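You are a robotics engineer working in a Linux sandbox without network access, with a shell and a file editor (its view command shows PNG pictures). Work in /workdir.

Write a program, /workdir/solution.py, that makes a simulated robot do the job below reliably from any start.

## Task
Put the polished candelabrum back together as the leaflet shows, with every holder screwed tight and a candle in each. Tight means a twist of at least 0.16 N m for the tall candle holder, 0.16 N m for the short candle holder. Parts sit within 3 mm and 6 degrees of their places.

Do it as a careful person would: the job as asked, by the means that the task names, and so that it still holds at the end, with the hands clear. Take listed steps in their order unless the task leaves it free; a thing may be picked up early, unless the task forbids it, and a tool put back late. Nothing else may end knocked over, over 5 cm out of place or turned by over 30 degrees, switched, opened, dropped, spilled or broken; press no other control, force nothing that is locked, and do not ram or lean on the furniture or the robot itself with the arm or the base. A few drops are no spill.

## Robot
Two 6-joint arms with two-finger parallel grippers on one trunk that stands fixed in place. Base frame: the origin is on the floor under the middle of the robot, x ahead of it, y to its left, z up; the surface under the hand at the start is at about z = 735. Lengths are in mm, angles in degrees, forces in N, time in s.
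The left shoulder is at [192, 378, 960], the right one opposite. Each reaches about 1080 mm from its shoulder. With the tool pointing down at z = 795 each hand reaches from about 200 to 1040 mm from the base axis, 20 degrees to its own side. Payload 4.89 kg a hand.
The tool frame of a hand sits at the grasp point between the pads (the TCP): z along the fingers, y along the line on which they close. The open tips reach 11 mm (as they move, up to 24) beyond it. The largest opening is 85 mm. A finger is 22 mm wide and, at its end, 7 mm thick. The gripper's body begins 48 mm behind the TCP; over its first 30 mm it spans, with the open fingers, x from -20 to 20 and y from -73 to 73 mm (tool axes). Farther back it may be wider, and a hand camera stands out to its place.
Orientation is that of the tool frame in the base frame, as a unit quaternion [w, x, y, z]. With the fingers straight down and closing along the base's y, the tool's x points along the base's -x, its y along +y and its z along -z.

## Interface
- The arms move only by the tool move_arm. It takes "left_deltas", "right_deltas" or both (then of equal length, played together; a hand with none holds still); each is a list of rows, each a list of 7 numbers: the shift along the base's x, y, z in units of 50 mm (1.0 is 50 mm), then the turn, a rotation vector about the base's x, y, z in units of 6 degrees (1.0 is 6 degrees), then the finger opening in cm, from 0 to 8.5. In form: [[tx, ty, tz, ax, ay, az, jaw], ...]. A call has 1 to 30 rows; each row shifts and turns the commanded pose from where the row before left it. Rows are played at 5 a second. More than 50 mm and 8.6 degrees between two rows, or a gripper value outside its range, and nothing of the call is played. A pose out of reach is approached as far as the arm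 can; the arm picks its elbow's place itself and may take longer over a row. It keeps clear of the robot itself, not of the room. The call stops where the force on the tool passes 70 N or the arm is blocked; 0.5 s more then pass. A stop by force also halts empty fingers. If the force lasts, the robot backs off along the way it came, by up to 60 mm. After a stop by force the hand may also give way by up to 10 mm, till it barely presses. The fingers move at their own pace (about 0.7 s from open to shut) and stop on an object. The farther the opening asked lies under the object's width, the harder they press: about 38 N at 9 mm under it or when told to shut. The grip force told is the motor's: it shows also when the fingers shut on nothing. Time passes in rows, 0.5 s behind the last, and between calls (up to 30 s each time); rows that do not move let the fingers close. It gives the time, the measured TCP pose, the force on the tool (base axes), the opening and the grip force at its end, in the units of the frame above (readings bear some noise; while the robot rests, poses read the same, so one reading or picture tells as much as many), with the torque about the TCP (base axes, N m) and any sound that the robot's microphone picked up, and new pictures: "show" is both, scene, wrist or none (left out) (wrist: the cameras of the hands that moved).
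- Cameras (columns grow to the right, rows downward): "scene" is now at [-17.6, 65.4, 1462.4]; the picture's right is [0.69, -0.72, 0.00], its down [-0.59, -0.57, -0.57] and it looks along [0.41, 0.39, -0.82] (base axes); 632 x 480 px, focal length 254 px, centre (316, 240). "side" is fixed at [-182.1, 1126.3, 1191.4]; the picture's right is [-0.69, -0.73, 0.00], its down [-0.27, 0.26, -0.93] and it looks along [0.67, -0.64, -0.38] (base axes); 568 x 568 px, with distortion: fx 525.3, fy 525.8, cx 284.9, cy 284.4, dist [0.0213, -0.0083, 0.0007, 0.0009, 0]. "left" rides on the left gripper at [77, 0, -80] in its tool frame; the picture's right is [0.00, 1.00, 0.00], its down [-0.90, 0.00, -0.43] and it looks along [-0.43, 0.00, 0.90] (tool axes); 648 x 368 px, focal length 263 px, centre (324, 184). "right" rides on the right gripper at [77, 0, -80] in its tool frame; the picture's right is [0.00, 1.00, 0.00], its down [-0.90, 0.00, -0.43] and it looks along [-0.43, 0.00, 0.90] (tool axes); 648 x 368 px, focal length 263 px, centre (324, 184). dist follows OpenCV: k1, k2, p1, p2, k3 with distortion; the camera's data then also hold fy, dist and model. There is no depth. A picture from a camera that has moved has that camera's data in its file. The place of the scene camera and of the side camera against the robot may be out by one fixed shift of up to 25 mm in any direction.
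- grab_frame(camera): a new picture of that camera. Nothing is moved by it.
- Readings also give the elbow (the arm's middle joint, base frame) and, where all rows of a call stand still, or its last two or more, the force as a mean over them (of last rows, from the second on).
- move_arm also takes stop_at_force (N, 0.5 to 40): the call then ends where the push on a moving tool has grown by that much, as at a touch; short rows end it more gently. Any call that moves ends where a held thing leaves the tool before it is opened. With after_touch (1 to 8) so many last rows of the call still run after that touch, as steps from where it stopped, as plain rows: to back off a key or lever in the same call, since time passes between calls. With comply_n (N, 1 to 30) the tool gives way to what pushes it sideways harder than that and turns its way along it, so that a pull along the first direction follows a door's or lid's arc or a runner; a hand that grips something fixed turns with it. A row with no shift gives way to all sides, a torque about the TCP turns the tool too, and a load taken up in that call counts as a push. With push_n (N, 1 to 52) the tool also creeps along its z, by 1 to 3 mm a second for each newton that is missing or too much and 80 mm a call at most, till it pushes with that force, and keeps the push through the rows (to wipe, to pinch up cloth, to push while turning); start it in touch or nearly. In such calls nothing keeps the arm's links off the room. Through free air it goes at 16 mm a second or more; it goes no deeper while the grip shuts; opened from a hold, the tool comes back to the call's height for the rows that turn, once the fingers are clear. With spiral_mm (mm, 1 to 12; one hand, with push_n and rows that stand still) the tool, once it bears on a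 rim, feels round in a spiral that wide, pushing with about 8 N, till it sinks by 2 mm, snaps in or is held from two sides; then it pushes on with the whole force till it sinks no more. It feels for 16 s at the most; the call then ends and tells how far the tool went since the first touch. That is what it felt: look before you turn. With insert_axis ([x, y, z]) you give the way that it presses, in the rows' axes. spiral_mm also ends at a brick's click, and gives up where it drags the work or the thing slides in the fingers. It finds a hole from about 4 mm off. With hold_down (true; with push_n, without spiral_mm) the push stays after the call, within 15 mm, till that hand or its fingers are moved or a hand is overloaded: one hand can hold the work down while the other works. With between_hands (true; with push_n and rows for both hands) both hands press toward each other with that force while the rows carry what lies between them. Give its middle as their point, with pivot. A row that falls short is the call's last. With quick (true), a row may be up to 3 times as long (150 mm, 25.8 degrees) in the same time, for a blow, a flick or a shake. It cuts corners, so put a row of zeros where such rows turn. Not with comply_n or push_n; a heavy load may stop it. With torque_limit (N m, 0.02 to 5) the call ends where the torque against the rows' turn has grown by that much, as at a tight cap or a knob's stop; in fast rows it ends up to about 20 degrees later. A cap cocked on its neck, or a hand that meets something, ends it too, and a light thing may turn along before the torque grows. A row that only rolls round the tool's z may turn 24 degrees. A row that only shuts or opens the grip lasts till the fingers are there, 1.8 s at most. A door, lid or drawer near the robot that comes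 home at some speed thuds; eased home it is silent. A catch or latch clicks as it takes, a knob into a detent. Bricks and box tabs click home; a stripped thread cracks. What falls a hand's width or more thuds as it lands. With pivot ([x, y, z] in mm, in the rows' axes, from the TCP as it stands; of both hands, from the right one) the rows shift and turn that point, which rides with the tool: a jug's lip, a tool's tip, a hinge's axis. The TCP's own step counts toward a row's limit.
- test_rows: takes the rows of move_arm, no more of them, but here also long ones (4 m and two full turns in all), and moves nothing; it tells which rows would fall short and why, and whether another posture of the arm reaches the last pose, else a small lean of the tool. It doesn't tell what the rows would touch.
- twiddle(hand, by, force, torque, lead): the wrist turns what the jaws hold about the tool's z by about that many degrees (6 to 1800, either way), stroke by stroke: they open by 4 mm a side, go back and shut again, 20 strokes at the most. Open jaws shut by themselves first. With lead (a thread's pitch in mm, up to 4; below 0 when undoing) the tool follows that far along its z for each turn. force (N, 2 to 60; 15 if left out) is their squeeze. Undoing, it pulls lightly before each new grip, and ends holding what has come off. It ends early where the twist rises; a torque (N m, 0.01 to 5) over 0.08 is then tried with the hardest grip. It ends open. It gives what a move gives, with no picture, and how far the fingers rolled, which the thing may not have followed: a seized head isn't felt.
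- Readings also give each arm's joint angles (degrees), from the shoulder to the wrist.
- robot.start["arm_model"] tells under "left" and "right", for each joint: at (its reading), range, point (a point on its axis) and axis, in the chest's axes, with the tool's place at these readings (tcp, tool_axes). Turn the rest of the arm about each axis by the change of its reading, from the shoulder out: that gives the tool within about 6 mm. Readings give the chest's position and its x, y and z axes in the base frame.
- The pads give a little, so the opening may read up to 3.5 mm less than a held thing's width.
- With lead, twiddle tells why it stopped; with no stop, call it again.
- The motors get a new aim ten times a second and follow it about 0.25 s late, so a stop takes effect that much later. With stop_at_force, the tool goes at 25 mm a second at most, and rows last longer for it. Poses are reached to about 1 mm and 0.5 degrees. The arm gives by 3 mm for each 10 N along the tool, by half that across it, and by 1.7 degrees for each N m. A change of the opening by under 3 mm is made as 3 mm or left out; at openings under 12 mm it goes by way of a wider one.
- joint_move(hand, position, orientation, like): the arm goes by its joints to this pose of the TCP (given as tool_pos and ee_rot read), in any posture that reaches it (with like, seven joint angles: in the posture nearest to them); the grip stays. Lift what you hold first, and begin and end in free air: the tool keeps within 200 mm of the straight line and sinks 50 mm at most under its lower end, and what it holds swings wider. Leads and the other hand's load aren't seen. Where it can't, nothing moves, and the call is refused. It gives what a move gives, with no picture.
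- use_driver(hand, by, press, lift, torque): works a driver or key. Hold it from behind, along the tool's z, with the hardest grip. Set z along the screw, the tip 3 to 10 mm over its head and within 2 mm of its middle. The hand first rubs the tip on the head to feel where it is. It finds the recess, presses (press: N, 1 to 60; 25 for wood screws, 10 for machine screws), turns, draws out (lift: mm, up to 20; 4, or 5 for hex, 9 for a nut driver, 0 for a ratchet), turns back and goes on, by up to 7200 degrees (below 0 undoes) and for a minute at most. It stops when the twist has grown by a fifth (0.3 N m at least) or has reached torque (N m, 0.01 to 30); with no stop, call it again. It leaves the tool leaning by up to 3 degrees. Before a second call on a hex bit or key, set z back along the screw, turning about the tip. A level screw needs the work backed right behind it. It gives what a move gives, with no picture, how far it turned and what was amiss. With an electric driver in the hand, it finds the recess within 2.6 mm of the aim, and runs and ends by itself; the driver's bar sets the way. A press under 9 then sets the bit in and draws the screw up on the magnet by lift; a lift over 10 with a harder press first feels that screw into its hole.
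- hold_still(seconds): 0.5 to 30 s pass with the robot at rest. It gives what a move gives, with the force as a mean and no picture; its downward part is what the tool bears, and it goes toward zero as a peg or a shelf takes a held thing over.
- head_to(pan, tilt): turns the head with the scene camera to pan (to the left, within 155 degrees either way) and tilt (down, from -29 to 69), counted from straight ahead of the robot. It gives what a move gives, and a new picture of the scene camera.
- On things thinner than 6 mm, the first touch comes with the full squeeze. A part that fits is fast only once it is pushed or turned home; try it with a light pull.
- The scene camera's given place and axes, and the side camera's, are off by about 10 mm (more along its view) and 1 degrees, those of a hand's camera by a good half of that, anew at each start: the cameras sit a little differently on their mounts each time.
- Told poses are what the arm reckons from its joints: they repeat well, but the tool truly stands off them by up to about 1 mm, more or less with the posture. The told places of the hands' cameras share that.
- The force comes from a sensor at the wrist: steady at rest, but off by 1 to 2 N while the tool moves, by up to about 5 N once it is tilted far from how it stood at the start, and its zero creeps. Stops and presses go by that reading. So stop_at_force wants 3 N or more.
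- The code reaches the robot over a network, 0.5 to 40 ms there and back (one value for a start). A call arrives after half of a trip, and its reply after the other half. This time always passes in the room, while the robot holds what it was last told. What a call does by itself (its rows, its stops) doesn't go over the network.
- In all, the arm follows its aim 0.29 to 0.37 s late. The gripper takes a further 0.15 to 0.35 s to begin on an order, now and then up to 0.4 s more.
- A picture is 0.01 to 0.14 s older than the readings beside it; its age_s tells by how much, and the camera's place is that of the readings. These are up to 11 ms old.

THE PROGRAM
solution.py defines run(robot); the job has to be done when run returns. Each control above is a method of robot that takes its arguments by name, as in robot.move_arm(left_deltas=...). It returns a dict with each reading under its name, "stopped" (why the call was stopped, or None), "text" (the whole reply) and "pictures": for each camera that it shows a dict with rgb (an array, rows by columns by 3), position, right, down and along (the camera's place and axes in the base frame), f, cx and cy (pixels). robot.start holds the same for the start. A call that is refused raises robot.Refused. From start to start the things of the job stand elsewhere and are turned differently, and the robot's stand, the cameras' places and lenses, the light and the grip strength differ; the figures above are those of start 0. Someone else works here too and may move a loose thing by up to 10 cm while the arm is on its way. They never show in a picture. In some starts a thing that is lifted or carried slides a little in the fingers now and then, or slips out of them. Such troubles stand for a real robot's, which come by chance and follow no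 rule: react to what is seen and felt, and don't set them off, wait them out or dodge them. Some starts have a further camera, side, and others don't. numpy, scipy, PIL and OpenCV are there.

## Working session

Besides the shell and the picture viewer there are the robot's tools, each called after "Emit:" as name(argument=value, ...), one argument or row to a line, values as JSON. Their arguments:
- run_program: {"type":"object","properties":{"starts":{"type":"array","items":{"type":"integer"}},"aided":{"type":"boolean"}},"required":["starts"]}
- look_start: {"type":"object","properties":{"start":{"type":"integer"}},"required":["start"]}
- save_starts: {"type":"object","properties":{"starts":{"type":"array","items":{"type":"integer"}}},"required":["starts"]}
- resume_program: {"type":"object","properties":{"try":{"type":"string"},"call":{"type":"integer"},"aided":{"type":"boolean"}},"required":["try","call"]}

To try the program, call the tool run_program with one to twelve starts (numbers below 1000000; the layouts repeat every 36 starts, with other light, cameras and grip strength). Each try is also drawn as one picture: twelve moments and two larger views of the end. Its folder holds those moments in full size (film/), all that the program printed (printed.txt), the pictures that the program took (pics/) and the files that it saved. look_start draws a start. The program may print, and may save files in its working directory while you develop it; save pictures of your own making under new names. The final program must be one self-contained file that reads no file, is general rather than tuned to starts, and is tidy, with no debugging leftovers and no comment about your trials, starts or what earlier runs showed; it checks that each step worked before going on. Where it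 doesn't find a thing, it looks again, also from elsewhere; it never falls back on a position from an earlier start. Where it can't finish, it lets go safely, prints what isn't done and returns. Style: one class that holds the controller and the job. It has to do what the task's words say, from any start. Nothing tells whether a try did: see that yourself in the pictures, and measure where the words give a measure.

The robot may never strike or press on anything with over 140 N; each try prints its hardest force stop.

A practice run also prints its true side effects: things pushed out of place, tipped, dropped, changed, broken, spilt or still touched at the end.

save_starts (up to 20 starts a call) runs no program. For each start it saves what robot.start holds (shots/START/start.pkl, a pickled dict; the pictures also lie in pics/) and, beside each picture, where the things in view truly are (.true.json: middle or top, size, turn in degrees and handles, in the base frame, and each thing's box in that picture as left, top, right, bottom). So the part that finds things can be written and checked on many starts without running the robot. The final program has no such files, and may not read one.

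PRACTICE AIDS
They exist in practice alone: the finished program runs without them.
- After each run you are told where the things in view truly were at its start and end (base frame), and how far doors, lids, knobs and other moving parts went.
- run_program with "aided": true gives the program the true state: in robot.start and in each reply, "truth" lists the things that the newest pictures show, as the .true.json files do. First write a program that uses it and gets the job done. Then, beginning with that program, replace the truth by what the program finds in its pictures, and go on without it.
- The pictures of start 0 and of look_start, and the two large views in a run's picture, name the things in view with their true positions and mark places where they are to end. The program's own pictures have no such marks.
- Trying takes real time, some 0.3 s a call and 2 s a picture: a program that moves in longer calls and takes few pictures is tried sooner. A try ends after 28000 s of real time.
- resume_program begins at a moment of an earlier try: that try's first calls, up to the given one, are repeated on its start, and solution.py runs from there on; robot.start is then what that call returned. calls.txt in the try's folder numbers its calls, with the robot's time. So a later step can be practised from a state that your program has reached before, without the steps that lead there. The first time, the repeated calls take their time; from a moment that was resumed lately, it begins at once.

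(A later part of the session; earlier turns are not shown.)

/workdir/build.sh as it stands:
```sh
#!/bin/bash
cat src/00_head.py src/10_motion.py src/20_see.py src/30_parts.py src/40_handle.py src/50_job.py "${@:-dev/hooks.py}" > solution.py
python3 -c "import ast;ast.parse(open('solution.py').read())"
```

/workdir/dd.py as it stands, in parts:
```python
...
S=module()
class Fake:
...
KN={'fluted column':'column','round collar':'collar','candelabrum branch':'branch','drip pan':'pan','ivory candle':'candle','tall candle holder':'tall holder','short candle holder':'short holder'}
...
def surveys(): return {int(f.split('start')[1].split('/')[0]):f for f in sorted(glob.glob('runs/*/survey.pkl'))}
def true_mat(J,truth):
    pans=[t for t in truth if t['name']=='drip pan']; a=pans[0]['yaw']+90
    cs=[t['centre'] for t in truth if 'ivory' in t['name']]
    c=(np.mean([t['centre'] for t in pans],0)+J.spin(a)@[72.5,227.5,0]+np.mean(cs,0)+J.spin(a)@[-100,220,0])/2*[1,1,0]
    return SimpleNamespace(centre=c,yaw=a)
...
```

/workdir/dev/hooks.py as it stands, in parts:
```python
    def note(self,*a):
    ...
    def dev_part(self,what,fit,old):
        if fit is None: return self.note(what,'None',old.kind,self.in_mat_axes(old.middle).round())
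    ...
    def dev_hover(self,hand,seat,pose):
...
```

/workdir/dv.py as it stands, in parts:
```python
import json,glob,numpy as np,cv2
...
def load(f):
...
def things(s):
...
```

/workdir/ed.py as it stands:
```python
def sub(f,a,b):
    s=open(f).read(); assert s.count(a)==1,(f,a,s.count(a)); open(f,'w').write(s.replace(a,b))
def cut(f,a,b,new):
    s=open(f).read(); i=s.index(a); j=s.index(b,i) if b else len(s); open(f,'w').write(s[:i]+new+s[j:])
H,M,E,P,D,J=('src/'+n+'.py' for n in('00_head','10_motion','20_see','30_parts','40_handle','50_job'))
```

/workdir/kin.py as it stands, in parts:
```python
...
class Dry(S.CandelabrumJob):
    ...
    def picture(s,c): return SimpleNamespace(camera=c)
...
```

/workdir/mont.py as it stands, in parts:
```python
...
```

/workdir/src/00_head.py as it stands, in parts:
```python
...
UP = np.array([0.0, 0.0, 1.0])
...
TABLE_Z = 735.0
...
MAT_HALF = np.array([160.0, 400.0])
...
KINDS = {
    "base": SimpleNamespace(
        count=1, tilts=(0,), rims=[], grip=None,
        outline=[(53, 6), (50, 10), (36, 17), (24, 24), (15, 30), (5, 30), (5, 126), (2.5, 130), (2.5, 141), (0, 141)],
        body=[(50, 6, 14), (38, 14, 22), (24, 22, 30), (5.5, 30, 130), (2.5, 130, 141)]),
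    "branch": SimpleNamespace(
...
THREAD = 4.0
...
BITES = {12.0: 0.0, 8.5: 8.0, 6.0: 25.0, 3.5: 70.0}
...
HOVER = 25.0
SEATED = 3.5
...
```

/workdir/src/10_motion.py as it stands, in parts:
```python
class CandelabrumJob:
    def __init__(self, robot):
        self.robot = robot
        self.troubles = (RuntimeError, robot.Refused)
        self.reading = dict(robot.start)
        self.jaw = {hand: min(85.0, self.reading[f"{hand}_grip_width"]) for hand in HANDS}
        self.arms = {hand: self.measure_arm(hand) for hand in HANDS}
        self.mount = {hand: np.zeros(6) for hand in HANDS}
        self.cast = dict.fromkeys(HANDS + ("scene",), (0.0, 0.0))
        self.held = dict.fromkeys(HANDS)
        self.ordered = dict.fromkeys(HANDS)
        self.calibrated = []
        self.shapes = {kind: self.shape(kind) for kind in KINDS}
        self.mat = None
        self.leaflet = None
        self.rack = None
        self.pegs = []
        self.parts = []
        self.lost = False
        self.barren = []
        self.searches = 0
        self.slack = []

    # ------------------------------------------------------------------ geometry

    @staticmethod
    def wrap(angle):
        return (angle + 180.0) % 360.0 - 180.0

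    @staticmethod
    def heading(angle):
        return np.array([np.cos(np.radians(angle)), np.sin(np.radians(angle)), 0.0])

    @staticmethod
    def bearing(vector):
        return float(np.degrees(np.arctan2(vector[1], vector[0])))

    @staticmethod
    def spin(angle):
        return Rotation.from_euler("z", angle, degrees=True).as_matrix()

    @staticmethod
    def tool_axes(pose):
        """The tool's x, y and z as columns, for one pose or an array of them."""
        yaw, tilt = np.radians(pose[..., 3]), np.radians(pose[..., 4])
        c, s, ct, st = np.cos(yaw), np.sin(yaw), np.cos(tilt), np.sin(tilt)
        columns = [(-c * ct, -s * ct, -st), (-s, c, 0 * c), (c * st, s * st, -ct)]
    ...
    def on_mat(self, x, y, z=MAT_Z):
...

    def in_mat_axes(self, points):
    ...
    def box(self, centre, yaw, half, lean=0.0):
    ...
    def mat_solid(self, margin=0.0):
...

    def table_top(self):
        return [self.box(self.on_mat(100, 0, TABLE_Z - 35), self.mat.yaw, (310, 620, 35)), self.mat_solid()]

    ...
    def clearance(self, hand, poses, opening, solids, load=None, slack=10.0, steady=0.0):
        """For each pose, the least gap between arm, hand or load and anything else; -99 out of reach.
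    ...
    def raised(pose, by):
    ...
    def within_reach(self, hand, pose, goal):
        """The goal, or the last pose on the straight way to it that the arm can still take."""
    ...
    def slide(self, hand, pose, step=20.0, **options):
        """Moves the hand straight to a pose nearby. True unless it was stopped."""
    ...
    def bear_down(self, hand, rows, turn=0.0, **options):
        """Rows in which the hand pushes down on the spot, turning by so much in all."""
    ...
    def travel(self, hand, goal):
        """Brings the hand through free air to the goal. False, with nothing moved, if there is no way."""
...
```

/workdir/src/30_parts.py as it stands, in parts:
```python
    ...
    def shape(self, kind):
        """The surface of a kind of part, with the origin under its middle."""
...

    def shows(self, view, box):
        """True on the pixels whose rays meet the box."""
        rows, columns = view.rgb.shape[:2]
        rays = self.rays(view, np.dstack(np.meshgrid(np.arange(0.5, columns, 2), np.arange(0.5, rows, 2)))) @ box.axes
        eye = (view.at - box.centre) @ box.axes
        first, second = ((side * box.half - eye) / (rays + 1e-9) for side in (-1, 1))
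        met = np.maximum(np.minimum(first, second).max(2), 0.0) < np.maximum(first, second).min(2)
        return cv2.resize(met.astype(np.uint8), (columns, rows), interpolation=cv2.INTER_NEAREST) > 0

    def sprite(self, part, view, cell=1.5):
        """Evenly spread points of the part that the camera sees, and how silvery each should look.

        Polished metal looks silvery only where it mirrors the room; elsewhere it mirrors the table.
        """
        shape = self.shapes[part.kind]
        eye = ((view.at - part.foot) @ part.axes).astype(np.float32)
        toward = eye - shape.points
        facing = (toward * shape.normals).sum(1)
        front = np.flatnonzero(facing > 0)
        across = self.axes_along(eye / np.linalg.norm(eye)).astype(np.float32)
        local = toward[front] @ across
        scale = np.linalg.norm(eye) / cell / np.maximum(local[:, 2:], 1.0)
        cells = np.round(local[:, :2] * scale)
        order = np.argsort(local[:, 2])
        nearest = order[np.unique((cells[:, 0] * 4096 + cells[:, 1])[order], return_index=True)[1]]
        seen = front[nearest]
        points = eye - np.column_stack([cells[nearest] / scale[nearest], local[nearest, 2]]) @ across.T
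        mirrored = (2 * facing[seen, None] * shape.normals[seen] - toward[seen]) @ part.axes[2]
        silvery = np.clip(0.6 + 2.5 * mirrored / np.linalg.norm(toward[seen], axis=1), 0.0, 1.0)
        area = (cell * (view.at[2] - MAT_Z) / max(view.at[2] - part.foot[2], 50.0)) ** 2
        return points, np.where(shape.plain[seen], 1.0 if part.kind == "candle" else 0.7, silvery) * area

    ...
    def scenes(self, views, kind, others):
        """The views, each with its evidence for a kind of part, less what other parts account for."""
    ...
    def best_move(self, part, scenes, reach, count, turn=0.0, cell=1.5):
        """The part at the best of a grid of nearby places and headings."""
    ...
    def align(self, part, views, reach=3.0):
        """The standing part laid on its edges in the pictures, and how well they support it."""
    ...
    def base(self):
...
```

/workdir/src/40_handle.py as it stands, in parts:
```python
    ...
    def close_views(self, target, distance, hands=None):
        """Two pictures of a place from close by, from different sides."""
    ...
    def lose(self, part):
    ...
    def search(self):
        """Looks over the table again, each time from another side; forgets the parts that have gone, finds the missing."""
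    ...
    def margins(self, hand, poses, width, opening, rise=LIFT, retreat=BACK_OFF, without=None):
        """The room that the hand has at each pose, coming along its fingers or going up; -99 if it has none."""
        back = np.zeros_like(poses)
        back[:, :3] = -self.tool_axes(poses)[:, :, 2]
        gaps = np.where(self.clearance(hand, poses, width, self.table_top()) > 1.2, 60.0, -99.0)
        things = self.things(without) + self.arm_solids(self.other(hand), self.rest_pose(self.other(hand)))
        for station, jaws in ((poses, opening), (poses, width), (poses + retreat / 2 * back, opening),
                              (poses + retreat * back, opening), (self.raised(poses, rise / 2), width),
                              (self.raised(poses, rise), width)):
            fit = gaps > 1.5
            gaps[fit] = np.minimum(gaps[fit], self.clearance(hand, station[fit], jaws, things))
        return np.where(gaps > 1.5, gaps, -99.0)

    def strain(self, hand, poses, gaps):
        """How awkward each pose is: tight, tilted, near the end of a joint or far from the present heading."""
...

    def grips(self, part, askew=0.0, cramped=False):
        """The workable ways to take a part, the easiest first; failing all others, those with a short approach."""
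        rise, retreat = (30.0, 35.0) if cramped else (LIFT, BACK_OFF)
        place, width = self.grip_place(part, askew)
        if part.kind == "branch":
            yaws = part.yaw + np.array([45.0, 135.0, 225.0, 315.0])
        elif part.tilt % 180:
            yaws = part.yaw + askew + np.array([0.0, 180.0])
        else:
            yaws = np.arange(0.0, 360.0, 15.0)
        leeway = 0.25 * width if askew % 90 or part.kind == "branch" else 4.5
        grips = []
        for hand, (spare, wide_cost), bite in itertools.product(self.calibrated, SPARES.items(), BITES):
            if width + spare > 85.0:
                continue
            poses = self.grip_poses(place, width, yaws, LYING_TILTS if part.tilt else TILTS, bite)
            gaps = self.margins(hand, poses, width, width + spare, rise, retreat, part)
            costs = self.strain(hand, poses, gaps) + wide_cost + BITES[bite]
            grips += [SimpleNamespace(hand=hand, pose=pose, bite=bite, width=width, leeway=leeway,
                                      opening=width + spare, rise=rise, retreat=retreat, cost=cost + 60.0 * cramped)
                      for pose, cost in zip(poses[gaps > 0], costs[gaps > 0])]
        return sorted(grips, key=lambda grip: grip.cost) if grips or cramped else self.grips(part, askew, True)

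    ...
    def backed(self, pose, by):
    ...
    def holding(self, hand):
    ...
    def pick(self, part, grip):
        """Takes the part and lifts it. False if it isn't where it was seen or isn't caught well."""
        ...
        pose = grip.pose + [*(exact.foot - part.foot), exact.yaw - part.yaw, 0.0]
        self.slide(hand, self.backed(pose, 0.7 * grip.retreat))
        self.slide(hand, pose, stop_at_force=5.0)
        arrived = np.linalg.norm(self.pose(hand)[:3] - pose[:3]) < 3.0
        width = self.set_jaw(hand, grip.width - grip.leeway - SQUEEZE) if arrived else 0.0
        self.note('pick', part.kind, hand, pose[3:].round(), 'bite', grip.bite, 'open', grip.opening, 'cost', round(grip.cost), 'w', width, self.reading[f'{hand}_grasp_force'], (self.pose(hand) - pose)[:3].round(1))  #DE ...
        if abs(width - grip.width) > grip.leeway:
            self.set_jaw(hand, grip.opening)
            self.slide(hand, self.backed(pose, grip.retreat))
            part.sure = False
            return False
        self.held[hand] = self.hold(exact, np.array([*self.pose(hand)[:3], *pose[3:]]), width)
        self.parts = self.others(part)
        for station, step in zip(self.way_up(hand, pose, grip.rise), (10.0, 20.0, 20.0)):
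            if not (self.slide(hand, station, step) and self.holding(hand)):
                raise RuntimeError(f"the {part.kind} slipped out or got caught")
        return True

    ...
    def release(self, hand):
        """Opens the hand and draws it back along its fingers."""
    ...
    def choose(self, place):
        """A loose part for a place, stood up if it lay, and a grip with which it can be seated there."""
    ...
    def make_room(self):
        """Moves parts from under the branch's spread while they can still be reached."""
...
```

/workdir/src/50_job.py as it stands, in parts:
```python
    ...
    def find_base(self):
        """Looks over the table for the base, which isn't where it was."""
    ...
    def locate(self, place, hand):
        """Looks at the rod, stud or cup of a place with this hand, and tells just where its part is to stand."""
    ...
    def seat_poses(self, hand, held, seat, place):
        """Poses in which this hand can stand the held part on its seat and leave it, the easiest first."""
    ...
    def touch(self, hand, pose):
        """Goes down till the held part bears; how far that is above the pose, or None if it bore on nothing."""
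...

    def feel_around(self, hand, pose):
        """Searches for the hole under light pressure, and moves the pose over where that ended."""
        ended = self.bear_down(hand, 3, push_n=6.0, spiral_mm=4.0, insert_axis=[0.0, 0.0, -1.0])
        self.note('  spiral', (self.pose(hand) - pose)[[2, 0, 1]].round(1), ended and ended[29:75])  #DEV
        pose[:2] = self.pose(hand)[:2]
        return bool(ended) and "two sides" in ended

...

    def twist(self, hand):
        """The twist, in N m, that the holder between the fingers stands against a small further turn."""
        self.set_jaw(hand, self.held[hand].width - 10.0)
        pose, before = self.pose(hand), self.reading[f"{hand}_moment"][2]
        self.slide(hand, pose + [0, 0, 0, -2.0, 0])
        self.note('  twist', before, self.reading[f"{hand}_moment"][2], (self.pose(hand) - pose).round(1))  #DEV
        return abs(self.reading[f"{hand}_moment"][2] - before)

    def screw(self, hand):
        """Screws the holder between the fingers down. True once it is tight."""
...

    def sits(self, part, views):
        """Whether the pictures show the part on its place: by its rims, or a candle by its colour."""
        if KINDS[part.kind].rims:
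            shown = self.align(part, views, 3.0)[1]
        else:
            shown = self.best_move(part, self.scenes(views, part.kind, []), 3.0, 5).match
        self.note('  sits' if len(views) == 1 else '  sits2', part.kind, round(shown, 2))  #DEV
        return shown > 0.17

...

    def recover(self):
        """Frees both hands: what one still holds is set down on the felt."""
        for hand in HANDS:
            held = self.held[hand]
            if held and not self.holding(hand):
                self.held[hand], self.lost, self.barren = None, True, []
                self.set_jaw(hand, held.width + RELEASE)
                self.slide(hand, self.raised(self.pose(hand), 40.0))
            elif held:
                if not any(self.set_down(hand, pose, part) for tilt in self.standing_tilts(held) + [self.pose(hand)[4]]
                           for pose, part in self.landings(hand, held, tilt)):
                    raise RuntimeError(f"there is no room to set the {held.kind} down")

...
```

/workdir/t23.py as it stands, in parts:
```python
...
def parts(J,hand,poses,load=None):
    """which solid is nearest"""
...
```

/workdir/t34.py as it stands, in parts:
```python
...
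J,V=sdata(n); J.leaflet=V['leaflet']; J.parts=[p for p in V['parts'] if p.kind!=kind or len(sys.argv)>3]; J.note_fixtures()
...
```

```bash
cd /workdir; cat sp.py | head -30; python3 sp.py 028 029 2>&1 | tail -70; cat t34.py; cat t33.py
```

```text
import re,glob,sys,numpy as np,collections
rows=[]
for f in sorted(sum([glob.glob(f'runs/{r}_*/log.txt') for r in sys.argv[1:]],[])):
    L=open(f).read().splitlines(); kind=None
    for i,l in enumerate(L):
        if '=====' in l: kind=l.split('===== ')[1].rsplit(' ',1)[0]
        if '  spiral' in l:
            t=[m for m in L[:i] if '  touch' in m][-1]; left=float(re.search(r'left \[\s*(\S+)',t).group(1))
            v=[float(x) for x in re.search(r'spiral \[([^\]]*)\]',l).group(1).split()]
            dt=float(l[1:].split()[0])-float(t[1:].split()[0])
            rows.append((kind,left,v[0],round(np.hypot(*v[1:]),1),dt,l.split(']')[-1][:30].strip(),f[5:-8]))
for k in sorted({r[0] for r in rows}):
    R=sorted(r for r in rows if r[0]==k); print(k,len(R))
    ok=[r for r in R if 'sank' in r[5] and r[3]<4.5]
    print('  sank: left',[r[1] for r in ok]); print('  lateral',np.percentile([r[3] for r in ok] or [0],[10,50,90,100]))
    for r in R:
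        if r not in ok: print('   ',r[1:])
branch 10
  sank: left [3.8, 4.1, 16.0, 16.1, 16.1, 16.3, 17.0, 17.0, 17.7, 29.9]
  lateral [0.59 1.1  1.35 1.8 ]
candle 14
  sank: left [5.8, 21.4, 21.7, 21.8]
  lateral [2.38 3.65 4.08 4.2 ]
    (3.6, 2.4, np.float64(3.5), 17.0, 'None', '028_start12')
    (4.5, 3.6, np.float64(5.0), 17.0, 'None', '028_start12')
    (5.6, 4.4, np.float64(2.8), 18.0, 'None', '028_start12')
    (11.9, -0.4, np.float64(5.5), 18.0, 'None', '029_start379')
    (17.5, -0.5, np.float64(1.8), 19.0, 'None', '028_start18')
    (17.6, -0.2, np.float64(2.3), 19.0, 'None', '029_start380')
    (17.6, -0.2, np.float64(9.2), 18.0, 'None', '029_start379')
    (17.8, -0.6, np.float64(11.1), 20.0, 'None', '029_start386')
    (17.8, -0.5, np.float64(8.2), 20.0, 'None', '029_start387')
    (18.2, -1.2, np.float64(2.1), 19.0, 'None', '028_start12')
collar 7
  sank: left [35.7, 36.3, 36.7, 37.6, 40.4, 51.0]
  lateral [1.15 1.8  2.1  2.2 ]
    (38.4, -1.0, np.float64(4.7), 25.0, 'None', '028_start15')
column 10
  sank: left [9.5, 20.6, 49.3, 66.3]
  lateral [1.16 1.5  1.77 1.8 ]
    (86.2, 7.1, np.float64(0.9), 13.0, 'None', '028_start18')
    (94.2, 52.6, np.float64(0.7), 12.0, 'None', '029_start387')
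    (94.3, 36.1, np.float64(0.2), 13.0, 'None', '028_start13')
    (95.2, 18.2, np.float64(0.2), 13.0, 'None', '029_start385')
    (95.6, 15.4, np.float64(0.7), 13.0, 'None', '028_start6')
    (95.8, 36.1, np.float64(0.9), 13.0, 'None', '029_start392')
pan 14
  sank: left [8.5, 8.8, 9.5, 9.7, 10.3, 10.5, 10.5, 10.6, 10.7, 10.9, 10.9, 11.1]
  lateral [1.03 1.95 2.49 3.1 ]
    (10.2, -0.3, np.float64(3.0), 18.0, 'None', '028_start6')
    (10.3, -0.2, np.float64(7.3), 18.0, 'None', '029_start384')
short holder 38
  sank: left [5.7, 5.8, 5.8, 5.9, 6.0, 6.3, 6.5, 6.5, 6.7, 6.8, 6.9, 7.2, 7.3, 7.3, 7.5, 7.6, 7.7, 7.7, 7.8, 7.8, 7.8, 8.2, 8.3, 8.3, 8.4, 8.5, 8.7, 8.8]
  lateral [0.47 1.35 3.03 4.3 ]
    (5.7, 4.1, np.float64(4.8), 9.0, 'it sank and bears again, or', '029_start386')
    (6.4, 0.8, np.float64(1.8), 17.0, 'None', '029_start387')
    (6.6, 1.1, np.float64(3.1), 17.0, 'None', '029_start384')
    (6.7, 4.1, np.float64(7.2), 17.0, 'None', '029_start381')
    (6.7, 4.7, np.float64(6.8), 10.0, 'it sank and bears again, or', '028_start8')
    (6.9, 1.7, np.float64(3.9), 17.0, 'None', '029_start390')
    (6.9, 2.8, np.float64(2.1), 18.0, 'None', '028_start15')
    (7.0, 2.4, np.float64(8.9), 18.0, 'None', '028_start18')
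    (7.1, 3.2, np.float64(12.2), 14.0, 'None', '029_start388')
    (7.2, 2.2, np.float64(6.7), 17.0, 'None', '028_start6')
tall holder 5
  sank: left [6.5, 7.4, 8.4]
  lateral [1.14 1.3  1.38 1.4 ]
    (5.9, 0.9, np.float64(2.9), 17.0, 'None', '028_start13')
    (6.2, 3.4, np.float64(3.2), 18.0, 'None', '029_start385')
from dd import *
n=int(sys.argv[1]); kind=sys.argv[2]
J,V=sdata(n); J.leaflet=V['leaflet']; J.parts=[p for p in V['parts'] if p.kind!=kind or len(sys.argv)>3]; J.note_fixtures()
P=J.on_mat(*map(float,sys.argv[3:5]),757) if len(sys.argv)>3 else np.array([t for t in V['truth'] if KN.get(t['name'])==kind][0]['centre'],float)
sc=J.scenes(V['wide'],kind,J.parts)
ns=J.nearest_scenes(sc,P,5)
fit=J.identify([kind],P,ns); print(J.in_mat_axes(P),fit and (J.in_mat_axes(fit.middle),fit.tilt,fit.yaw-J.mat.yaw,fit.gain,fit.merit,fit.match))
show(J,ns,[fit or J.put(kind,P)],P,40,4)
print(J.in_mat_axes(J.spots(sc,14,[750,762,774,786,798])[:16]).round()[:,:2].tolist())
"""re-run take_stock on saved surveys and list errors against the truth"""
from dd import *
for n in map(int,sys.argv[1:]):
    J,V=sdata(n); J.leaflet=V.get('leaflet'); J.take_stock(V['wide']); out=[]
    for t in V['truth']:
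        k=KN.get(t['name'])
        if not k: continue
        p=min(J.parts,key=lambda p:np.linalg.norm(p.middle-t['centre'])); d=np.linalg.norm(p.middle-t['centre'])
        if d>6 or p.kind!=k: out.append(f"{k}@{J.in_mat_axes(np.array(t['centre']))[:2].round()} t{t['tilt']} -> {p.kind} {d:.0f}")
    extra=[f"{p.kind}@{J.in_mat_axes(p.middle)[:2].round()} {p.merit:.0f}" for p in J.parts if p.kind!='base' and min(np.linalg.norm(p.middle-t['centre']) for t in V['truth'])>15]
    print(n,'missing',J.missing(),'wrong',out,'extra',extra,flush=True)
```

```bash
cd /workdir; python3 - <<'E'
import re,glob,collections,numpy as np
d=collections.defaultdict(list)
for f in glob.glob('runs/02[89]_*/log.txt'):
    for l in open(f):
        m=re.search(r'  (sits2?) (.*) (-?[\d.]+)$',l.strip('\n'))
        if m: d[m[1],m[2]].append(float(m[3]))
for k in sorted(d): print(k,len(d[k]),np.percentile(d[k],[0,5,25,50,100]).round(2))
E
grep -h -B6 "did not go" runs/02[89]_*/log.txt | cut -c1-170 | head -60; cat dd.py
```

```text
('sits', 'branch') 18 [0.   0.   0.08 0.37 0.52]
('sits', 'candle') 75 [0.27 0.4  0.53 0.59 0.76]
('sits', 'collar') 18 [0.   0.   0.37 0.46 0.53]
('sits', 'column') 20 [0.34 0.37 0.41 0.45 0.74]
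('sits', 'pan') 72 [0.35 0.44 0.66 0.71 0.88]
('sits', 'short holder') 68 [0.   0.29 0.45 0.5  0.71]
('sits', 'tall holder') 18 [0.48 0.5  0.51 0.56 0.7 ]
('sits2', 'branch') 23 [0.29 0.3  0.33 0.35 0.48]
('sits2', 'candle') 85 [-0.71 -0.02  0.42  0.49  0.73]
('sits2', 'collar') 22 [0.3  0.34 0.37 0.38 0.49]
('sits2', 'short holder') 1 [0.11 0.11 0.11 0.11 0.11]
[1640 #511 p133] locate right [-1.4 -0.4  0. ] 0.0 0.64
[1645 #514 p134]   still short holder 0.82 0.82
[1645 #514 p134] exact short holder [  -1. -360.  762.] t 0 y 45 d [-0.5 -0.8  0. ] g 0 0 m 0.0 err [-0.9  0.6  0. ] t0
[1650 #517 p134] pick short holder right [345.   0.] bite 8.5 open 48.5 cost 8 w 30.3 22.1 [-0.1 -0.8 -0.1]
[1658 #521 p135] hover right [345.   0.] foot [ 0.1  0.  42.1] snap [ 4.7  3.8 -0. ] 0.15 err [-1.1  1.  14.5] t4
[1659 #522 p135]   touch True left [22.7 -0.1  0.5] [0.0, 0.1, 1.2] 30.9
[1661 #523 p135] TROUBLE the short holder did not go onto its place
--
[1075 #367 p105] locate right [1.4 5.3 0. ] 0.0 0.66
[1080 #370 p106]   still short holder 0.82 0.82
[1080 #370 p106] exact short holder [ -13. -359.  762.] t 0 y 45 d [ 0.3 -1.   0. ] g 0 0 m 0.0 err [ 0.8 -1.4  0. ] t0
[1085 #373 p106] pick short holder right [0. 0.] bite 8.5 open 48.5 cost 8 w 29.7 27.9 [0.1 0.6 0.4]
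[1093 #377 p107] hover right [0. 0.] foot [ 0.1 -0.  42.6] snap [ 3.1 -0.5 -0. ] 0.12 err [ 0.8  0.2 11.9] t1
[1095 #378 p107]   touch True left [18.5  0.6  0.4] [-1.5, -0.3, 0.8] 29.7
[1096 #379 p107] TROUBLE the short holder did not go onto its place
--
[126 #54 p24] locate right [-3.4  0.3  0. ] 0.0 0.79
[134 #57 p25]   still column 0.6 0.59
[134 #57 p25] exact column [-141.   12.  772.] t 0 y 0 d [-0.5  0.3  0. ] g 0 0 m 0.0 err [-0.4 -0.1  0. ] t0
[139 #60 p25] pick column right [90. 30.] bite 12.0 open 58.0 cost 27 w 40.0 44.5 [0.5 0.2 0.3]
[147 #65 p26] hover right [90. 30.] foot [20.8  0.  46.3] snap [-0.5 -5.1  0. ] 0.02 err [-1.2 -3.9 14.1] t1
[148 #66 p26]   touch True left [123.9   0.2   0.7] [0.6, -1.3, 0.7] 40.0
[150 #67 p26] TROUBLE the column did not go onto its place
--
[1387 #479 p141] locate left [0.7 0.8 0. ] 0.0 0.43
[1392 #482 p142]   still short holder 0.86 0.78
[1392 #482 p142] exact short holder [ -14. -360.  762.] t 0 y 45 d [ 0.2 -0.8  0. ] g 0 0 m 0.0 err [-0.6  0.3  0. ] t0
[1397 #485 p142] pick short holder left [0. 0.] bite 8.5 open 48.5 cost 9 w 29.7 37.9 [ 0.1 -0.   0.2]
[1405 #489 p143] hover left [0. 0.] foot [ 0.1  0.  42.4] snap [-0.2  0.3 -0. ] 0.24 err [-1.3  0.8  0. ] t1
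[1406 #490 p143]   touch True left [32.7 -1.3 -1.7] [-1.3, -4.1, -3.2] 29.7
[1407 #491 p143] TROUBLE the short holder did not go onto its place
--
[1475 #524 p156] locate left [ 3.4 -0.   0. ] 0.0 0.44
[1480 #527 p157]   still short holder 0.87 0.87
[1480 #527 p157] exact short holder [-17. 223. 762.] t 0 y 45 d [-0.4  0.1  0. ] g 0 0 m 0.0 err [-0.4 -0.4  0. ] t0
[1485 #530 p157] pick short holder left [300.   0.] bite 8.5 open 48.5 cost 8 w 29.7 34.5 [0.2 0.7 0.1]
[1492 #534 p158] hover left [300.   0.] foot [-0.5 -0.  42.3] snap [-0.5 -1.  -0. ] 0.19 err [ 0.4  0.1 -2.5] t1
[1493 #535 p158]   touch True left [33.4  1.2  0.2] [2.0, -0.3, -1.3] 29.0
[1494 #536 p158] TROUBLE the short holder did not go onto its place
--
[1566 #569 p171] locate left [-0.5  0.2  0. ] 0.0 0.45
[1571 #572 p172]   still short holder 0.91 0.91
[1571 #572 p172] exact short holder [-15. 225. 762.] t 0 y 45 d [-0.3 -0.3  0. ] g 0 0 m 0.0 err [ 0.3 -0.8  0. ] t0
[1576 #575 p172] pick short holder left [315.   0.] bite 8.5 open 48.5 cost 8 w 30.4 37.8 [ 0.2  0.6 -0.2]
[1584 #579 p173] hover left [315.   0.] foot [-0.3 -0.  42. ] snap [ 5.3 -0.1  0. ] 0.29 err [-6.8  6.4 -2.4] t33
[1585 #580 p173]   touch True left [33.2  0.7 -0.3] [0.5, -0.9, -1.1] 30.4
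[1586 #581 p173] TROUBLE the short holder did not go onto its place
--
[1650 #611 p180] locate left [-6.4 -1.4  0. ] 0.0 0.45
[1655 #614 p181]   still short holder 0.87 0.87
[1655 #614 p181] exact short holder [-14. 211. 762.] t 0 y 45 d [-0.5 -0.6  0. ] g 0 0 m 0.0 err [-0.3 -0.1  0. ] t0
[1660 #617 p181] pick short holder left [300.   0.] bite 8.5 open 48.5 cost 8 w 30.1 37.8 [ 0.1  0.4 -0.5]
[1667 #621 p182] hover left [300.   0.] foot [-0.3 -0.  41.7] snap [ 1.1 -0.2 -0. ] 0.26 err [-0.   0.2  0. ] t1
[1668 #622 p182]   touch True left [33.4  0.8  0.9] [4.9, 0.5, -1.1] 30.1
[1669 #623 p182] TROUBLE the short holder did not go onto its place
--
[1743 #656 p195] locate left [-1.  -0.7  0. ] 0.0 0.48
[1748 #659 p196]   still short holder 0.84 0.84
[1748 #659 p196] exact short holder [-14. 195. 762.] t 0 y 45 d [-0.5 -0.7  0. ] g 0 0 m 0.0 err [ 0.4 -0.4  0. ] t0
[1753 #662 p196] pick short holder left [300.   0.] bite 8.5 open 48.5 cost 8 w 30.1 34.0 [ 0.3  0.3 -0.3]
import pickle,glob,time,numpy as np,cv2,importlib.util,sys,os
from types import SimpleNamespace
from mont import mont
np.set_printoptions(precision=2,suppress=True,linewidth=200)
def module(path='solution.py'):
    sp=importlib.util.spec_from_file_location('sol',path); m=importlib.util.module_from_spec(sp); sp.loader.exec_module(m); return m
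S=module()
class Fake:
    Refused=KeyboardInterrupt
    def __init__(s,n): s.start=pickle.load(open(f'shots/{n%36}/start.pkl','rb'))
    def grab_frame(s,camera): return s.start
def runs(): return {int(f.split('start')[1].split('/')[0]):f for f in sorted(glob.glob('runs/*/data.pkl'))}
def data(n):
    V=pickle.load(open(runs()[n],'rb')); J=S.CandelabrumJob(Fake(n)); J.mount=V['mount']
    def un(v):
        if isinstance(v,SimpleNamespace) and hasattr(v,'rgb'):
            if v.rgb.ndim<3: v.rgb=cv2.imdecode(v.rgb,1)
            v.maps={}
            if v.camera in J.mount: J.aim(v,J.mount[v.camera])
        elif isinstance(v,(list,tuple)): [un(a) for a in v]
    un(list(V.values()))
    pans=[t for t in V['truth'] if t['name']=='drip pan']; a=pans[0]['yaw']+90
    cs=[t['centre'] for t in V['truth'] if 'ivory' in t['name']]
    c=(np.mean([t['centre'] for t in pans],0)+J.spin(a)@[72.5,227.5,0]+np.mean(cs,0)+J.spin(a)@[-100,220,0])/2*[1,1,0]
    J.mat=V['truemat']=SimpleNamespace(centre=c,yaw=a)
    V['all']=V.get('calright',[])+V.get('calleft',[])+V['survey']+[v for t,v in V['close']]
    V['all']+=V.get('leaf',[])
    for h in S.HANDS: J.balance(V['cal'+h])
    J.balance([V['scene']])
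    V['wide']=V['calright']+V['calleft']+V['survey']+V.get('leaf',[])
    return J,V
KN={'fluted column':'column','round collar':'collar','candelabrum branch':'branch','drip pan':'pan','ivory candle':'candle','tall candle holder':'tall holder','short candle holder':'short holder'}
def draw(J,v,parts,crop=None,zoom=1):
    im=v.rgb.copy()
    if zoom!=1: im=cv2.resize(im,None,fx=zoom,fy=zoom,interpolation=cv2.INTER_CUBIC)
    for p in parts:
        m=J.cover(p,v)
        if zoom!=1: m=(cv2.resize(m*255,None,fx=zoom,fy=zoom)>127).astype(np.uint8)
        cv2.drawContours(im,cv2.findContours(m,cv2.RETR_EXTERNAL,cv2.CHAIN_APPROX_NONE)[0],-1,(0,255,0),1)
    if crop is not None:
        u,w=(J.project(v,crop[0])*zoom).astype(int); r=crop[1]*zoom
        im=cv2.copyMakeBorder(im,r,r,r,r,0); u=np.clip(u,0,im.shape[1]-2*r); w=np.clip(w,0,im.shape[0]-2*r); im=im[w:w+2*r,u:u+2*r]
    return np.ascontiguousarray(im[::-1,::-1] if v.camera!='scene' else im)

def surveys(): return {int(f.split('start')[1].split('/')[0]):f for f in sorted(glob.glob('runs/*/survey.pkl'))}
def true_mat(J,truth):
    pans=[t for t in truth if t['name']=='drip pan']; a=pans[0]['yaw']+90
    cs=[t['centre'] for t in truth if 'ivory' in t['name']]
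    c=(np.mean([t['centre'] for t in pans],0)+J.spin(a)@[72.5,227.5,0]+np.mean(cs,0)+J.spin(a)@[-100,220,0])/2*[1,1,0]
    return SimpleNamespace(centre=c,yaw=a)
def sdata(n):
    from dv import things
    V=pickle.load(open(surveys()[n],'rb')); J=S.CandelabrumJob(Fake(n)); J.mount=V['mount']; J.cast=V['cast']; J.mat=V['mat']
    for v in V['wide']+V['leaf']:
        if v.rgb.ndim<3: v.rgb=cv2.imdecode(v.rgb,1)
    V['truth']=things(n%36); V['truemat']=true_mat(J,V['truth'])
    return J,V
def state(n,call=None):
    from pp import rundir
    fs=sorted(glob.glob(rundir(n)+'/state*.pkl'),key=lambda f:int(f.split('state')[-1][:-4])); f=fs[0] if call is None else rundir(n)+f'/state{call}.pkl'
    J=S.CandelabrumJob(Fake(0)); vars(J).update(pickle.load(open(f,'rb'))); J.note=lambda *a:print(*a)
    for p in J.parts:
        if p.place: p.place=next(q for q in S.PLACES if (q.kind,q.arm)==(p.place.kind,p.place.arm))
    return J
S.CandelabrumJob.note=lambda s,*a:None
def view_of(J,run,i,opening=45.0):
    from pp import rundir,files
    from dv import load
    f=files(rundir(run))[i]; d=load(f); cam=d['name'].split('_')[1]
    l,_,r=np.linalg.svd(np.stack([d['right'],d['down'],d['along']],1)); ax=l@r
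    v=SimpleNamespace(camera=cam,rgb=d['rgb'],focal=float(d['f']),middle=np.array([d['cx'],d['cy']])-0.5,told_at=d['position'],told_axes=ax,maps={},opening=opening)
    v.tool=ax@S.CAMERA_AXES.T; v.tcp=v.told_at-v.tool@S.CAMERA_AT
    return J.aim(v,J.mount[cam])
def show(J,scenes,parts,P,r=50,z=3,out='v/a.png'):
    def crop(im,v):
        u,w=J.project(v,P).astype(int); im=cv2.copyMakeBorder(im,r,r,r,r,0); u=np.clip(u,0,im.shape[1]-2*r); w=np.clip(w,0,im.shape[0]-2*r)
        return cv2.resize(im[w:w+2*r,u:u+2*r],None,fx=z,fy=z,interpolation=cv2.INTER_NEAREST)[::-1,::-1].copy()
    ims=[draw(J,v,[p],(P,r),z) for p in parts for v,e in scenes]+[crop(np.dstack([(127+127*e).astype(np.uint8)]*3),v) for v,e in scenes]
    if out: mont(ims,out,min(len(ims),6),1)
    return ims
```

```bash
cd /workdir; cp -r src v/src_029; cat > e2.py <<'E'
from ed import *
# fix 1
sub(M,'''    def table_top(self):
        return [self.box(self.on_mat(100, 0, TABLE_Z - 35), self.mat.yaw, (310, 620, 35)), self.mat_solid()]''',
'''    def table_top(self):
        return [self.box(self.on_mat(100, 0, TABLE_Z - 35), self.mat.yaw, (310, 620, 35)), self.mat_solid(2.5)]''')
sub(D,'''        gaps = np.where(self.clearance(hand, poses, width, self.table_top()) > 1.2, 60.0, -99.0)
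''','''        above = np.minimum(*(self.clearance(hand, poses, jaws, self.table_top()) for jaws in (width, opening)))
        gaps = np.where(above > 1.2, 60.0, -99.0)
''')
sub(D,'''        else:
            yaws = np.arange(0.0, 360.0, 15.0)
        leeway''','''        else:
            yaws = self.mat.yaw + np.arange(0.0, 360.0, 15.0)
        leeway''')
sub(D,'''            costs = self.strain(hand, poses, gaps) + wide_cost + BITES[bite]
''','''            costs = self.strain(hand, poses, gaps) + wide_cost + BITES[bite] + 150.0 * self.failures(poses)
''')
sub(D,'''    def grips(self, part, askew=0.0, cramped=False):''','''    def failures(self, poses):
        """For each pose, how many grips much like it have failed."""
        apart = np.abs(poses[:, None] - np.reshape(self.misgrips, (-1, 5)))
        return ((np.linalg.norm(apart[..., :3], axis=2) < 25.0) & (np.abs(self.wrap(2.0 * apart[..., 3])) < 50.0)
                & (apart[..., 4] < 10.0)).sum(1)

    def grips(self, part, askew=0.0, cramped=False):''')
sub(D,'''            self.slide(hand, self.backed(pose, grip.retreat))
            part.sure = False
''','''            self.slide(hand, self.backed(pose, grip.retreat))
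            self.misgrips.append(pose)
            part.sure = False
''')
sub(H,'''        self.barren = []
''','''        self.barren = []
        self.misgrips = []
''')
# fix 2
cut(J,'    def feel_around(','    def twist(','''    def press(self, hand):
        self.bear_down(hand, 4, push_n=6.0, insert_axis=(-UP).tolist())

    def feel_around(self, hand, pose):
        """Searches for the hole under light pressure, and moves the pose over where that ended."""
        self.bear_down(hand, 3, push_n=6.0, spiral_mm=4.0, insert_axis=(-UP).tolist())
        self.note('  spiral', (self.pose(hand) - pose)[[2, 0, 1]].round(1))  #DEV
        pose[:2] = self.pose(hand)[:2]

    def lower(self, hand, pose, place):
        """Lets the held part down over its rod or stud, or into its cup. True if it got there."""
        depth, before, spirals = place.entry - place.z, np.inf, 0
        for _ in range(9):
            left = self.touch(hand, pose)
            if left is None or left > depth + 8.0:
                return False
            stuck, before = left > before - 3.0, left
            if left < SEATED or stuck and left < min(depth / 2, 12.0):
                return True
            if not stuck:
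                self.press(hand)
            elif spirals < 2:
                self.feel_around(hand, pose)
                spirals += 1
            else:
                break
        return False

    def start_thread(self, hand, pose):
        """Sets the held holder on its stud and gives it a first turn. True if it then stands a light pull."""
        for attempt in range(3):
            left = self.touch(hand, pose)
            if left is None or left > THREAD + 12.0:
                return False
            if attempt:
                self.feel_around(hand, pose)
            elif left > THREAD + 1.4:
                self.press(hand)
                self.note('  pressed', round(self.pose(hand)[2] - pose[2], 1))  #DEV
            self.bear_down(hand, 8, -96.0, push_n=3.0)
            turned = self.pose(hand)
            self.slide(hand, self.raised(turned, 5.0), 1.5, stop_at_force=4.0)
            self.note('  pull', round(turned[2] - pose[2], 1), round(self.pose(hand)[2] - turned[2], 1))  #DEV
            if self.holding(hand) and self.pose(hand)[2] < turned[2] + 2.0:
                return True
            self.slide(hand, np.array([*self.pose(hand)[:3], *pose[3:]]))
        return False

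''')
cut(J,'    def sits(','    def recover(','''    def sits(self, part, views, reach=3.0):
        """Whether the pictures show the part on its place: by its rims, or a candle by its colour."""
        if KINDS[part.kind].rims:
            shown = self.align(part, views, reach)[1]
        else:
            shown = self.best_move(part, self.scenes(views, part.kind, []), reach, 5).match
        self.note('  sits' if len(views) == 1 else '  sits2', part.kind, round(shown, 2))  #DEV
        return shown > 0.17

    def confirm(self, part, hand):
        """Looks whether a part sits where it was left: from the hand's place, from close by, and once more after finding the base."""
        if self.sits(part, [self.picture(hand)]) or self.sits(part, self.close_views(part.middle, 170.0)):
            return True
        self.find_base()
        return self.sits(part, self.close_views(part.middle, 170.0), 6.0)

    def hover_over(self, hand, seat, place):
        """Brings the held part over its seat. Gives the pose that seats it and the one now taken."""
        for pose in self.seat_poses(hand, self.held[hand], seat, place)[0][:6]:
            hover = self.within_reach(hand, pose, self.raised(pose, place.entry - place.z + HOVER))
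            if self.travel(hand, hover):
                return pose, hover
        raise RuntimeError(f"there is no way to the place of the {place.kind}")

    def fit(self, place):
        """Brings a part to one place of the leaflet and checks that it sits there."""
        if place.kind == "branch":
            self.make_room()
        part, grip = self.choose(place)
        hand, screwed = grip.hand, "holder" in place.kind
        seat = self.locate(place, hand)
        if not self.pick(part, grip):
            raise RuntimeError(f"the {place.kind} was not caught")
        pose, hover = self.hover_over(hand, seat, place)
        self.dev_hover(hand, seat, pose)  #DEV
        if not self.holding(hand):
            raise RuntimeError(f"the {place.kind} slipped out")
        entered = self.start_thread(hand, pose) if screwed else self.lower(hand, pose, place)
        if not entered and (screwed or self.holding(hand)):
            self.slide(hand, np.array([*pose[:2], *hover[2:]]), 10.0)
            raise RuntimeError(f"the {place.kind} did not go onto its place")
        if screwed and not self.screw(hand):
            self.slack.append(place)
        self.release(hand)
        seat.place = place
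        self.parts.append(seat)
        self.dev_part('placed', seat, seat)  #DEV
        if entered:
            there = screwed or self.confirm(seat, hand)
        else:
            there = all(self.sits(seat, [view]) for view in self.close_views(seat.middle, 170.0))
        if not there:
            self.lose(seat)
            raise RuntimeError(f"the {place.kind} does not sit on its place")

''')
E
python3 e2.py && ./build.sh && grep -n "holding\|slipped" src/10_motion.py; python3 t34.py 389 collar
```

```text
[166.87 -33.69 750.  ] None
[[159.0, -33.0], [318.0, 189.0], [87.0, -192.0], [87.0, -315.0], [87.0, -258.0], [105.0, -315.0], [87.0, -126.0], [84.0, -354.0], [87.0, -87.0]]Traceback (most recent call last):
  File "/workdir/e2.py", line 32, in <module>
    sub(H,'''        self.barren = []
    ~~~^^^^^^^^^^^^^^^^^^^^^^^^^^^^^^
    ''','''        self.barren = []
    ^^^^^^^^^^^^^^^^^^^^^^^^^^^^^^^
            self.misgrips = []
            ^^^^^^^^^^^^^^^^^^
    ''')
    ^^^^
  File "/workdir/ed.py", line 2, in sub
    s=open(f).read(); assert s.count(a)==1,(f,a,s.count(a)); open(f,'w').write(s.replace(a,b))
                             ^^^^^^^^^^^^^
AssertionError: ('src/00_head.py', '        self.barren = []\n', 0)
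```

```bash
cd /workdir; cp v/src_029/*.py src/; sed -i "s/^sub(H,'''        self.barren/sub(M,'''        self.barren/" e2.py; python3 e2.py && ./build.sh; python3 t34.py 389 collar
```

```text
[166.87 -33.69 750.  ] None
[[159.0, -33.0], [318.0, 189.0], [87.0, -192.0], [87.0, -315.0], [87.0, -258.0], [105.0, -315.0], [87.0, -126.0], [84.0, -354.0], [87.0, -87.0]]
```

View /workdir/v/a.png

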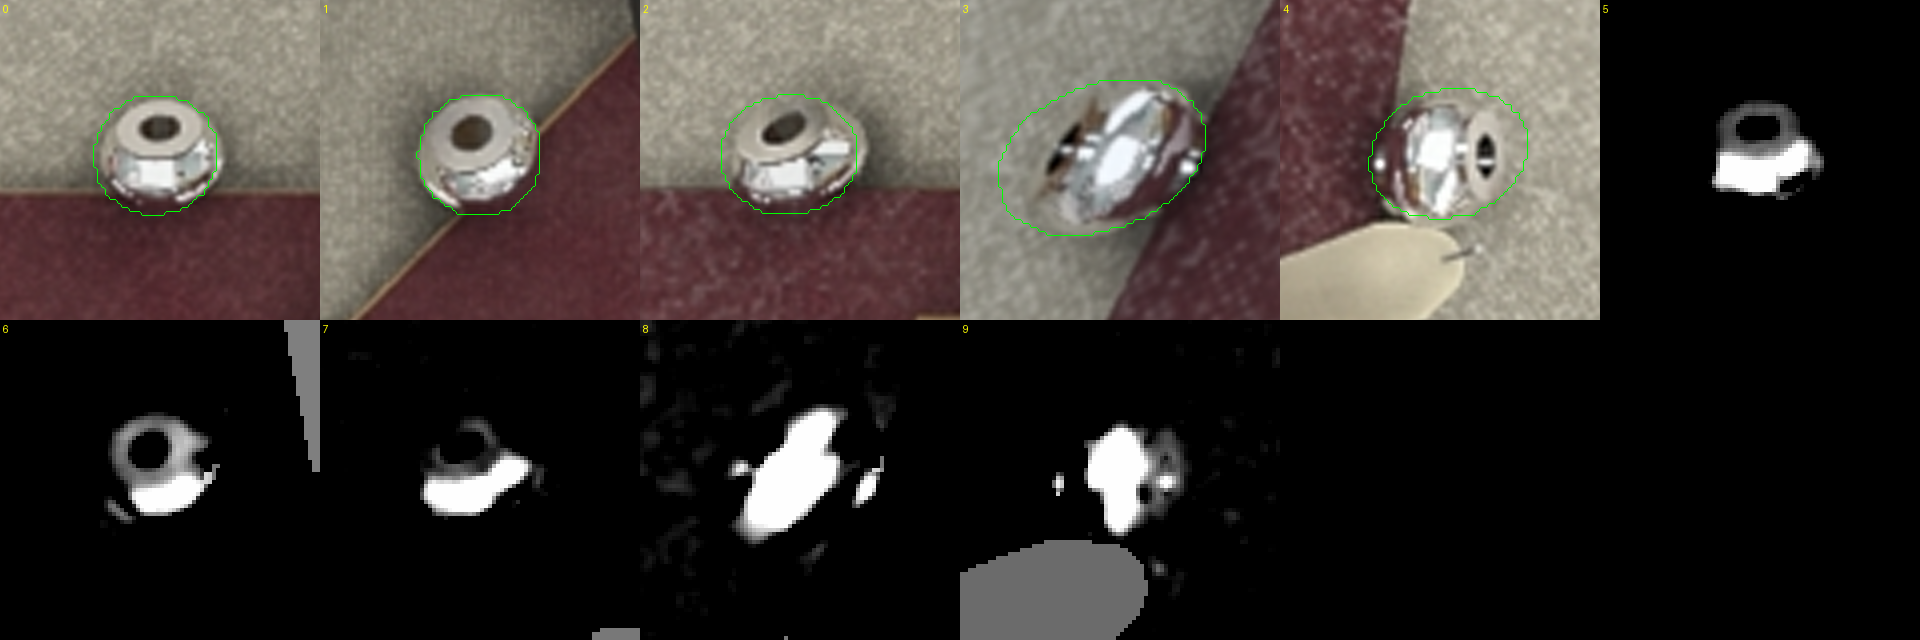

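```bash
cd /workdir; cat > e3.py <<'E'
from ed import *
cut(P,'    def shows(','    def sprite(','''    @staticmethod
    def meets(box, origin, rays):
        """For each ray from the origin, whether it meets the box."""
        origin, rays = (origin - box.centre) @ box.axes, rays @ box.axes
        first, second = ((side * box.half - origin) / (rays + 1e-9) for side in (-1, 1))
        return np.maximum(np.minimum(first, second).max(-1), 0.0) < np.maximum(first, second).min(-1)

    def shows(self, view, box):
        """True on the pixels whose rays meet the box."""
        rows, columns = view.rgb.shape[:2]
        met = self.meets(box, view.at, self.rays(view, np.dstack(np.meshgrid(np.arange(0.5, columns, 2), np.arange(0.5, rows, 2)))))
        return cv2.resize(met.astype(np.uint8), (columns, rows), interpolation=cv2.INTER_NEAREST) > 0

''')
sub(P,'''        mirrored = (2 * facing[seen, None] * shape.normals[seen] - toward[seen]) @ part.axes[2]
        silvery = np.clip(0.6 + 2.5 * mirrored / np.linalg.norm(toward[seen], axis=1), 0.0, 1.0)
''','''        mirrored = (2 * facing[seen, None] * shape.normals[seen] - toward[seen]) @ part.axes.T
        silvery = np.clip(0.6 + 2.5 * mirrored[:, 2] / np.linalg.norm(toward[seen], axis=1), 0.0, 1.0)
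        if self.leaflet and self.in_mat_axes(part.middle)[0] > MAT_HALF[0] - 15.0:
            silvery[self.meets(self.leaflet, part.middle, mirrored)] *= 0.15
''')
sub(P,"elsewhere it mirrors the table.","elsewhere it mirrors the table or the leaflet.")
E
python3 e3.py && ./build.sh; python3 t34.py 389 collar; python3 - <<'E'
from dd import *
print(sorted(surveys()))
from dv import things
for n in range(36):
    T=things(n); J=S.CandelabrumJob(Fake(n)); J.mat=true_mat(J,T)
    o=[(KN[t['name']],J.in_mat_axes(np.array(t['centre'],float))[:2].round().tolist(),t['tilt']) for t in T if t['name'] in KN and J.in_mat_axes(np.array(t['centre'],float))[0]>140]
    if o: print(n,o)
E
```

```text
[166.87 -33.69 750.  ] (array([168.84, -34.76, 749.94]), 27.868074999999997, np.float64(10.075387500000005), np.float64(131.4626614332982), np.float64(206.6670722760618), np.float64(0.4569530402656298))
[[159.0, -33.0], [318.0, 189.0], [87.0, -192.0], [87.0, -315.0], [87.0, -258.0], [105.0, -315.0], [87.0, -126.0], [84.0, -354.0], [87.0, -87.0]]
[0, 1, 2, 3, 4, 5, 6, 7, 8, 9, 10, 11, 12, 13, 14, 15, 16, 17, 18, 19, 22, 30, 31, 33, 379, 380, 381, 383, 384, 385, 386, 387, 388, 389, 390, 392]
0 [('tall holder', [219.0, -207.0], 82)]
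3 [('collar', [151.0, -210.0], 0), ('tall holder', [209.0, -23.0], 81)]
5 [('collar', [220.0, -167.0], 0)]
7 [('column', [182.0, -50.0], 0), ('collar', [221.0, -121.0], 0), ('tall holder', [180.0, 15.0], 94)]
8 [('tall holder', [194.0, -104.0], 82)]
11 [('column', [154.0, 49.0], 0)]
12 [('tall holder', [217.0, 83.0], 81)]
13 [('column', [189.0, -79.0], 0)]
14 [('tall holder', [210.0, -117.0], 81)]
15 [('column', [152.0, -72.0], 0), ('collar', [229.0, -227.0], 0)]
16 [('tall holder', [236.0, -36.0], 82)]
17 [('collar', [147.0, -48.0], 0), ('tall holder', [202.0, -61.0], 82)]
18 [('collar', [201.0, -216.0], 0)]
19 [('tall holder', [228.0, 2.0], 82)]
21 [('tall holder', [222.0, -166.0], 82)]
22 [('column', [199.0, 38.0], 81)]
23 [('tall holder', [173.0, -69.0], 93)]
24 [('collar', [158.0, -141.0], 0)]
26 [('collar', [205.0, -91.0], 0)]
27 [('collar', [199.0, -201.0], 0), ('tall holder', [210.0, 25.0], 81)]
29 [('collar', [169.0, -33.0], 30), ('tall holder', [174.0, -112.0], 93)]
30 [('tall holder', [248.0, 1.0], 82)]
31 [('tall holder', [147.0, -296.0], 83)]
32 [('tall holder', [170.0, -134.0], 93)]
34 [('column', [198.0, 83.0], 0), ('tall holder', [170.0, -53.0], 93)]
```

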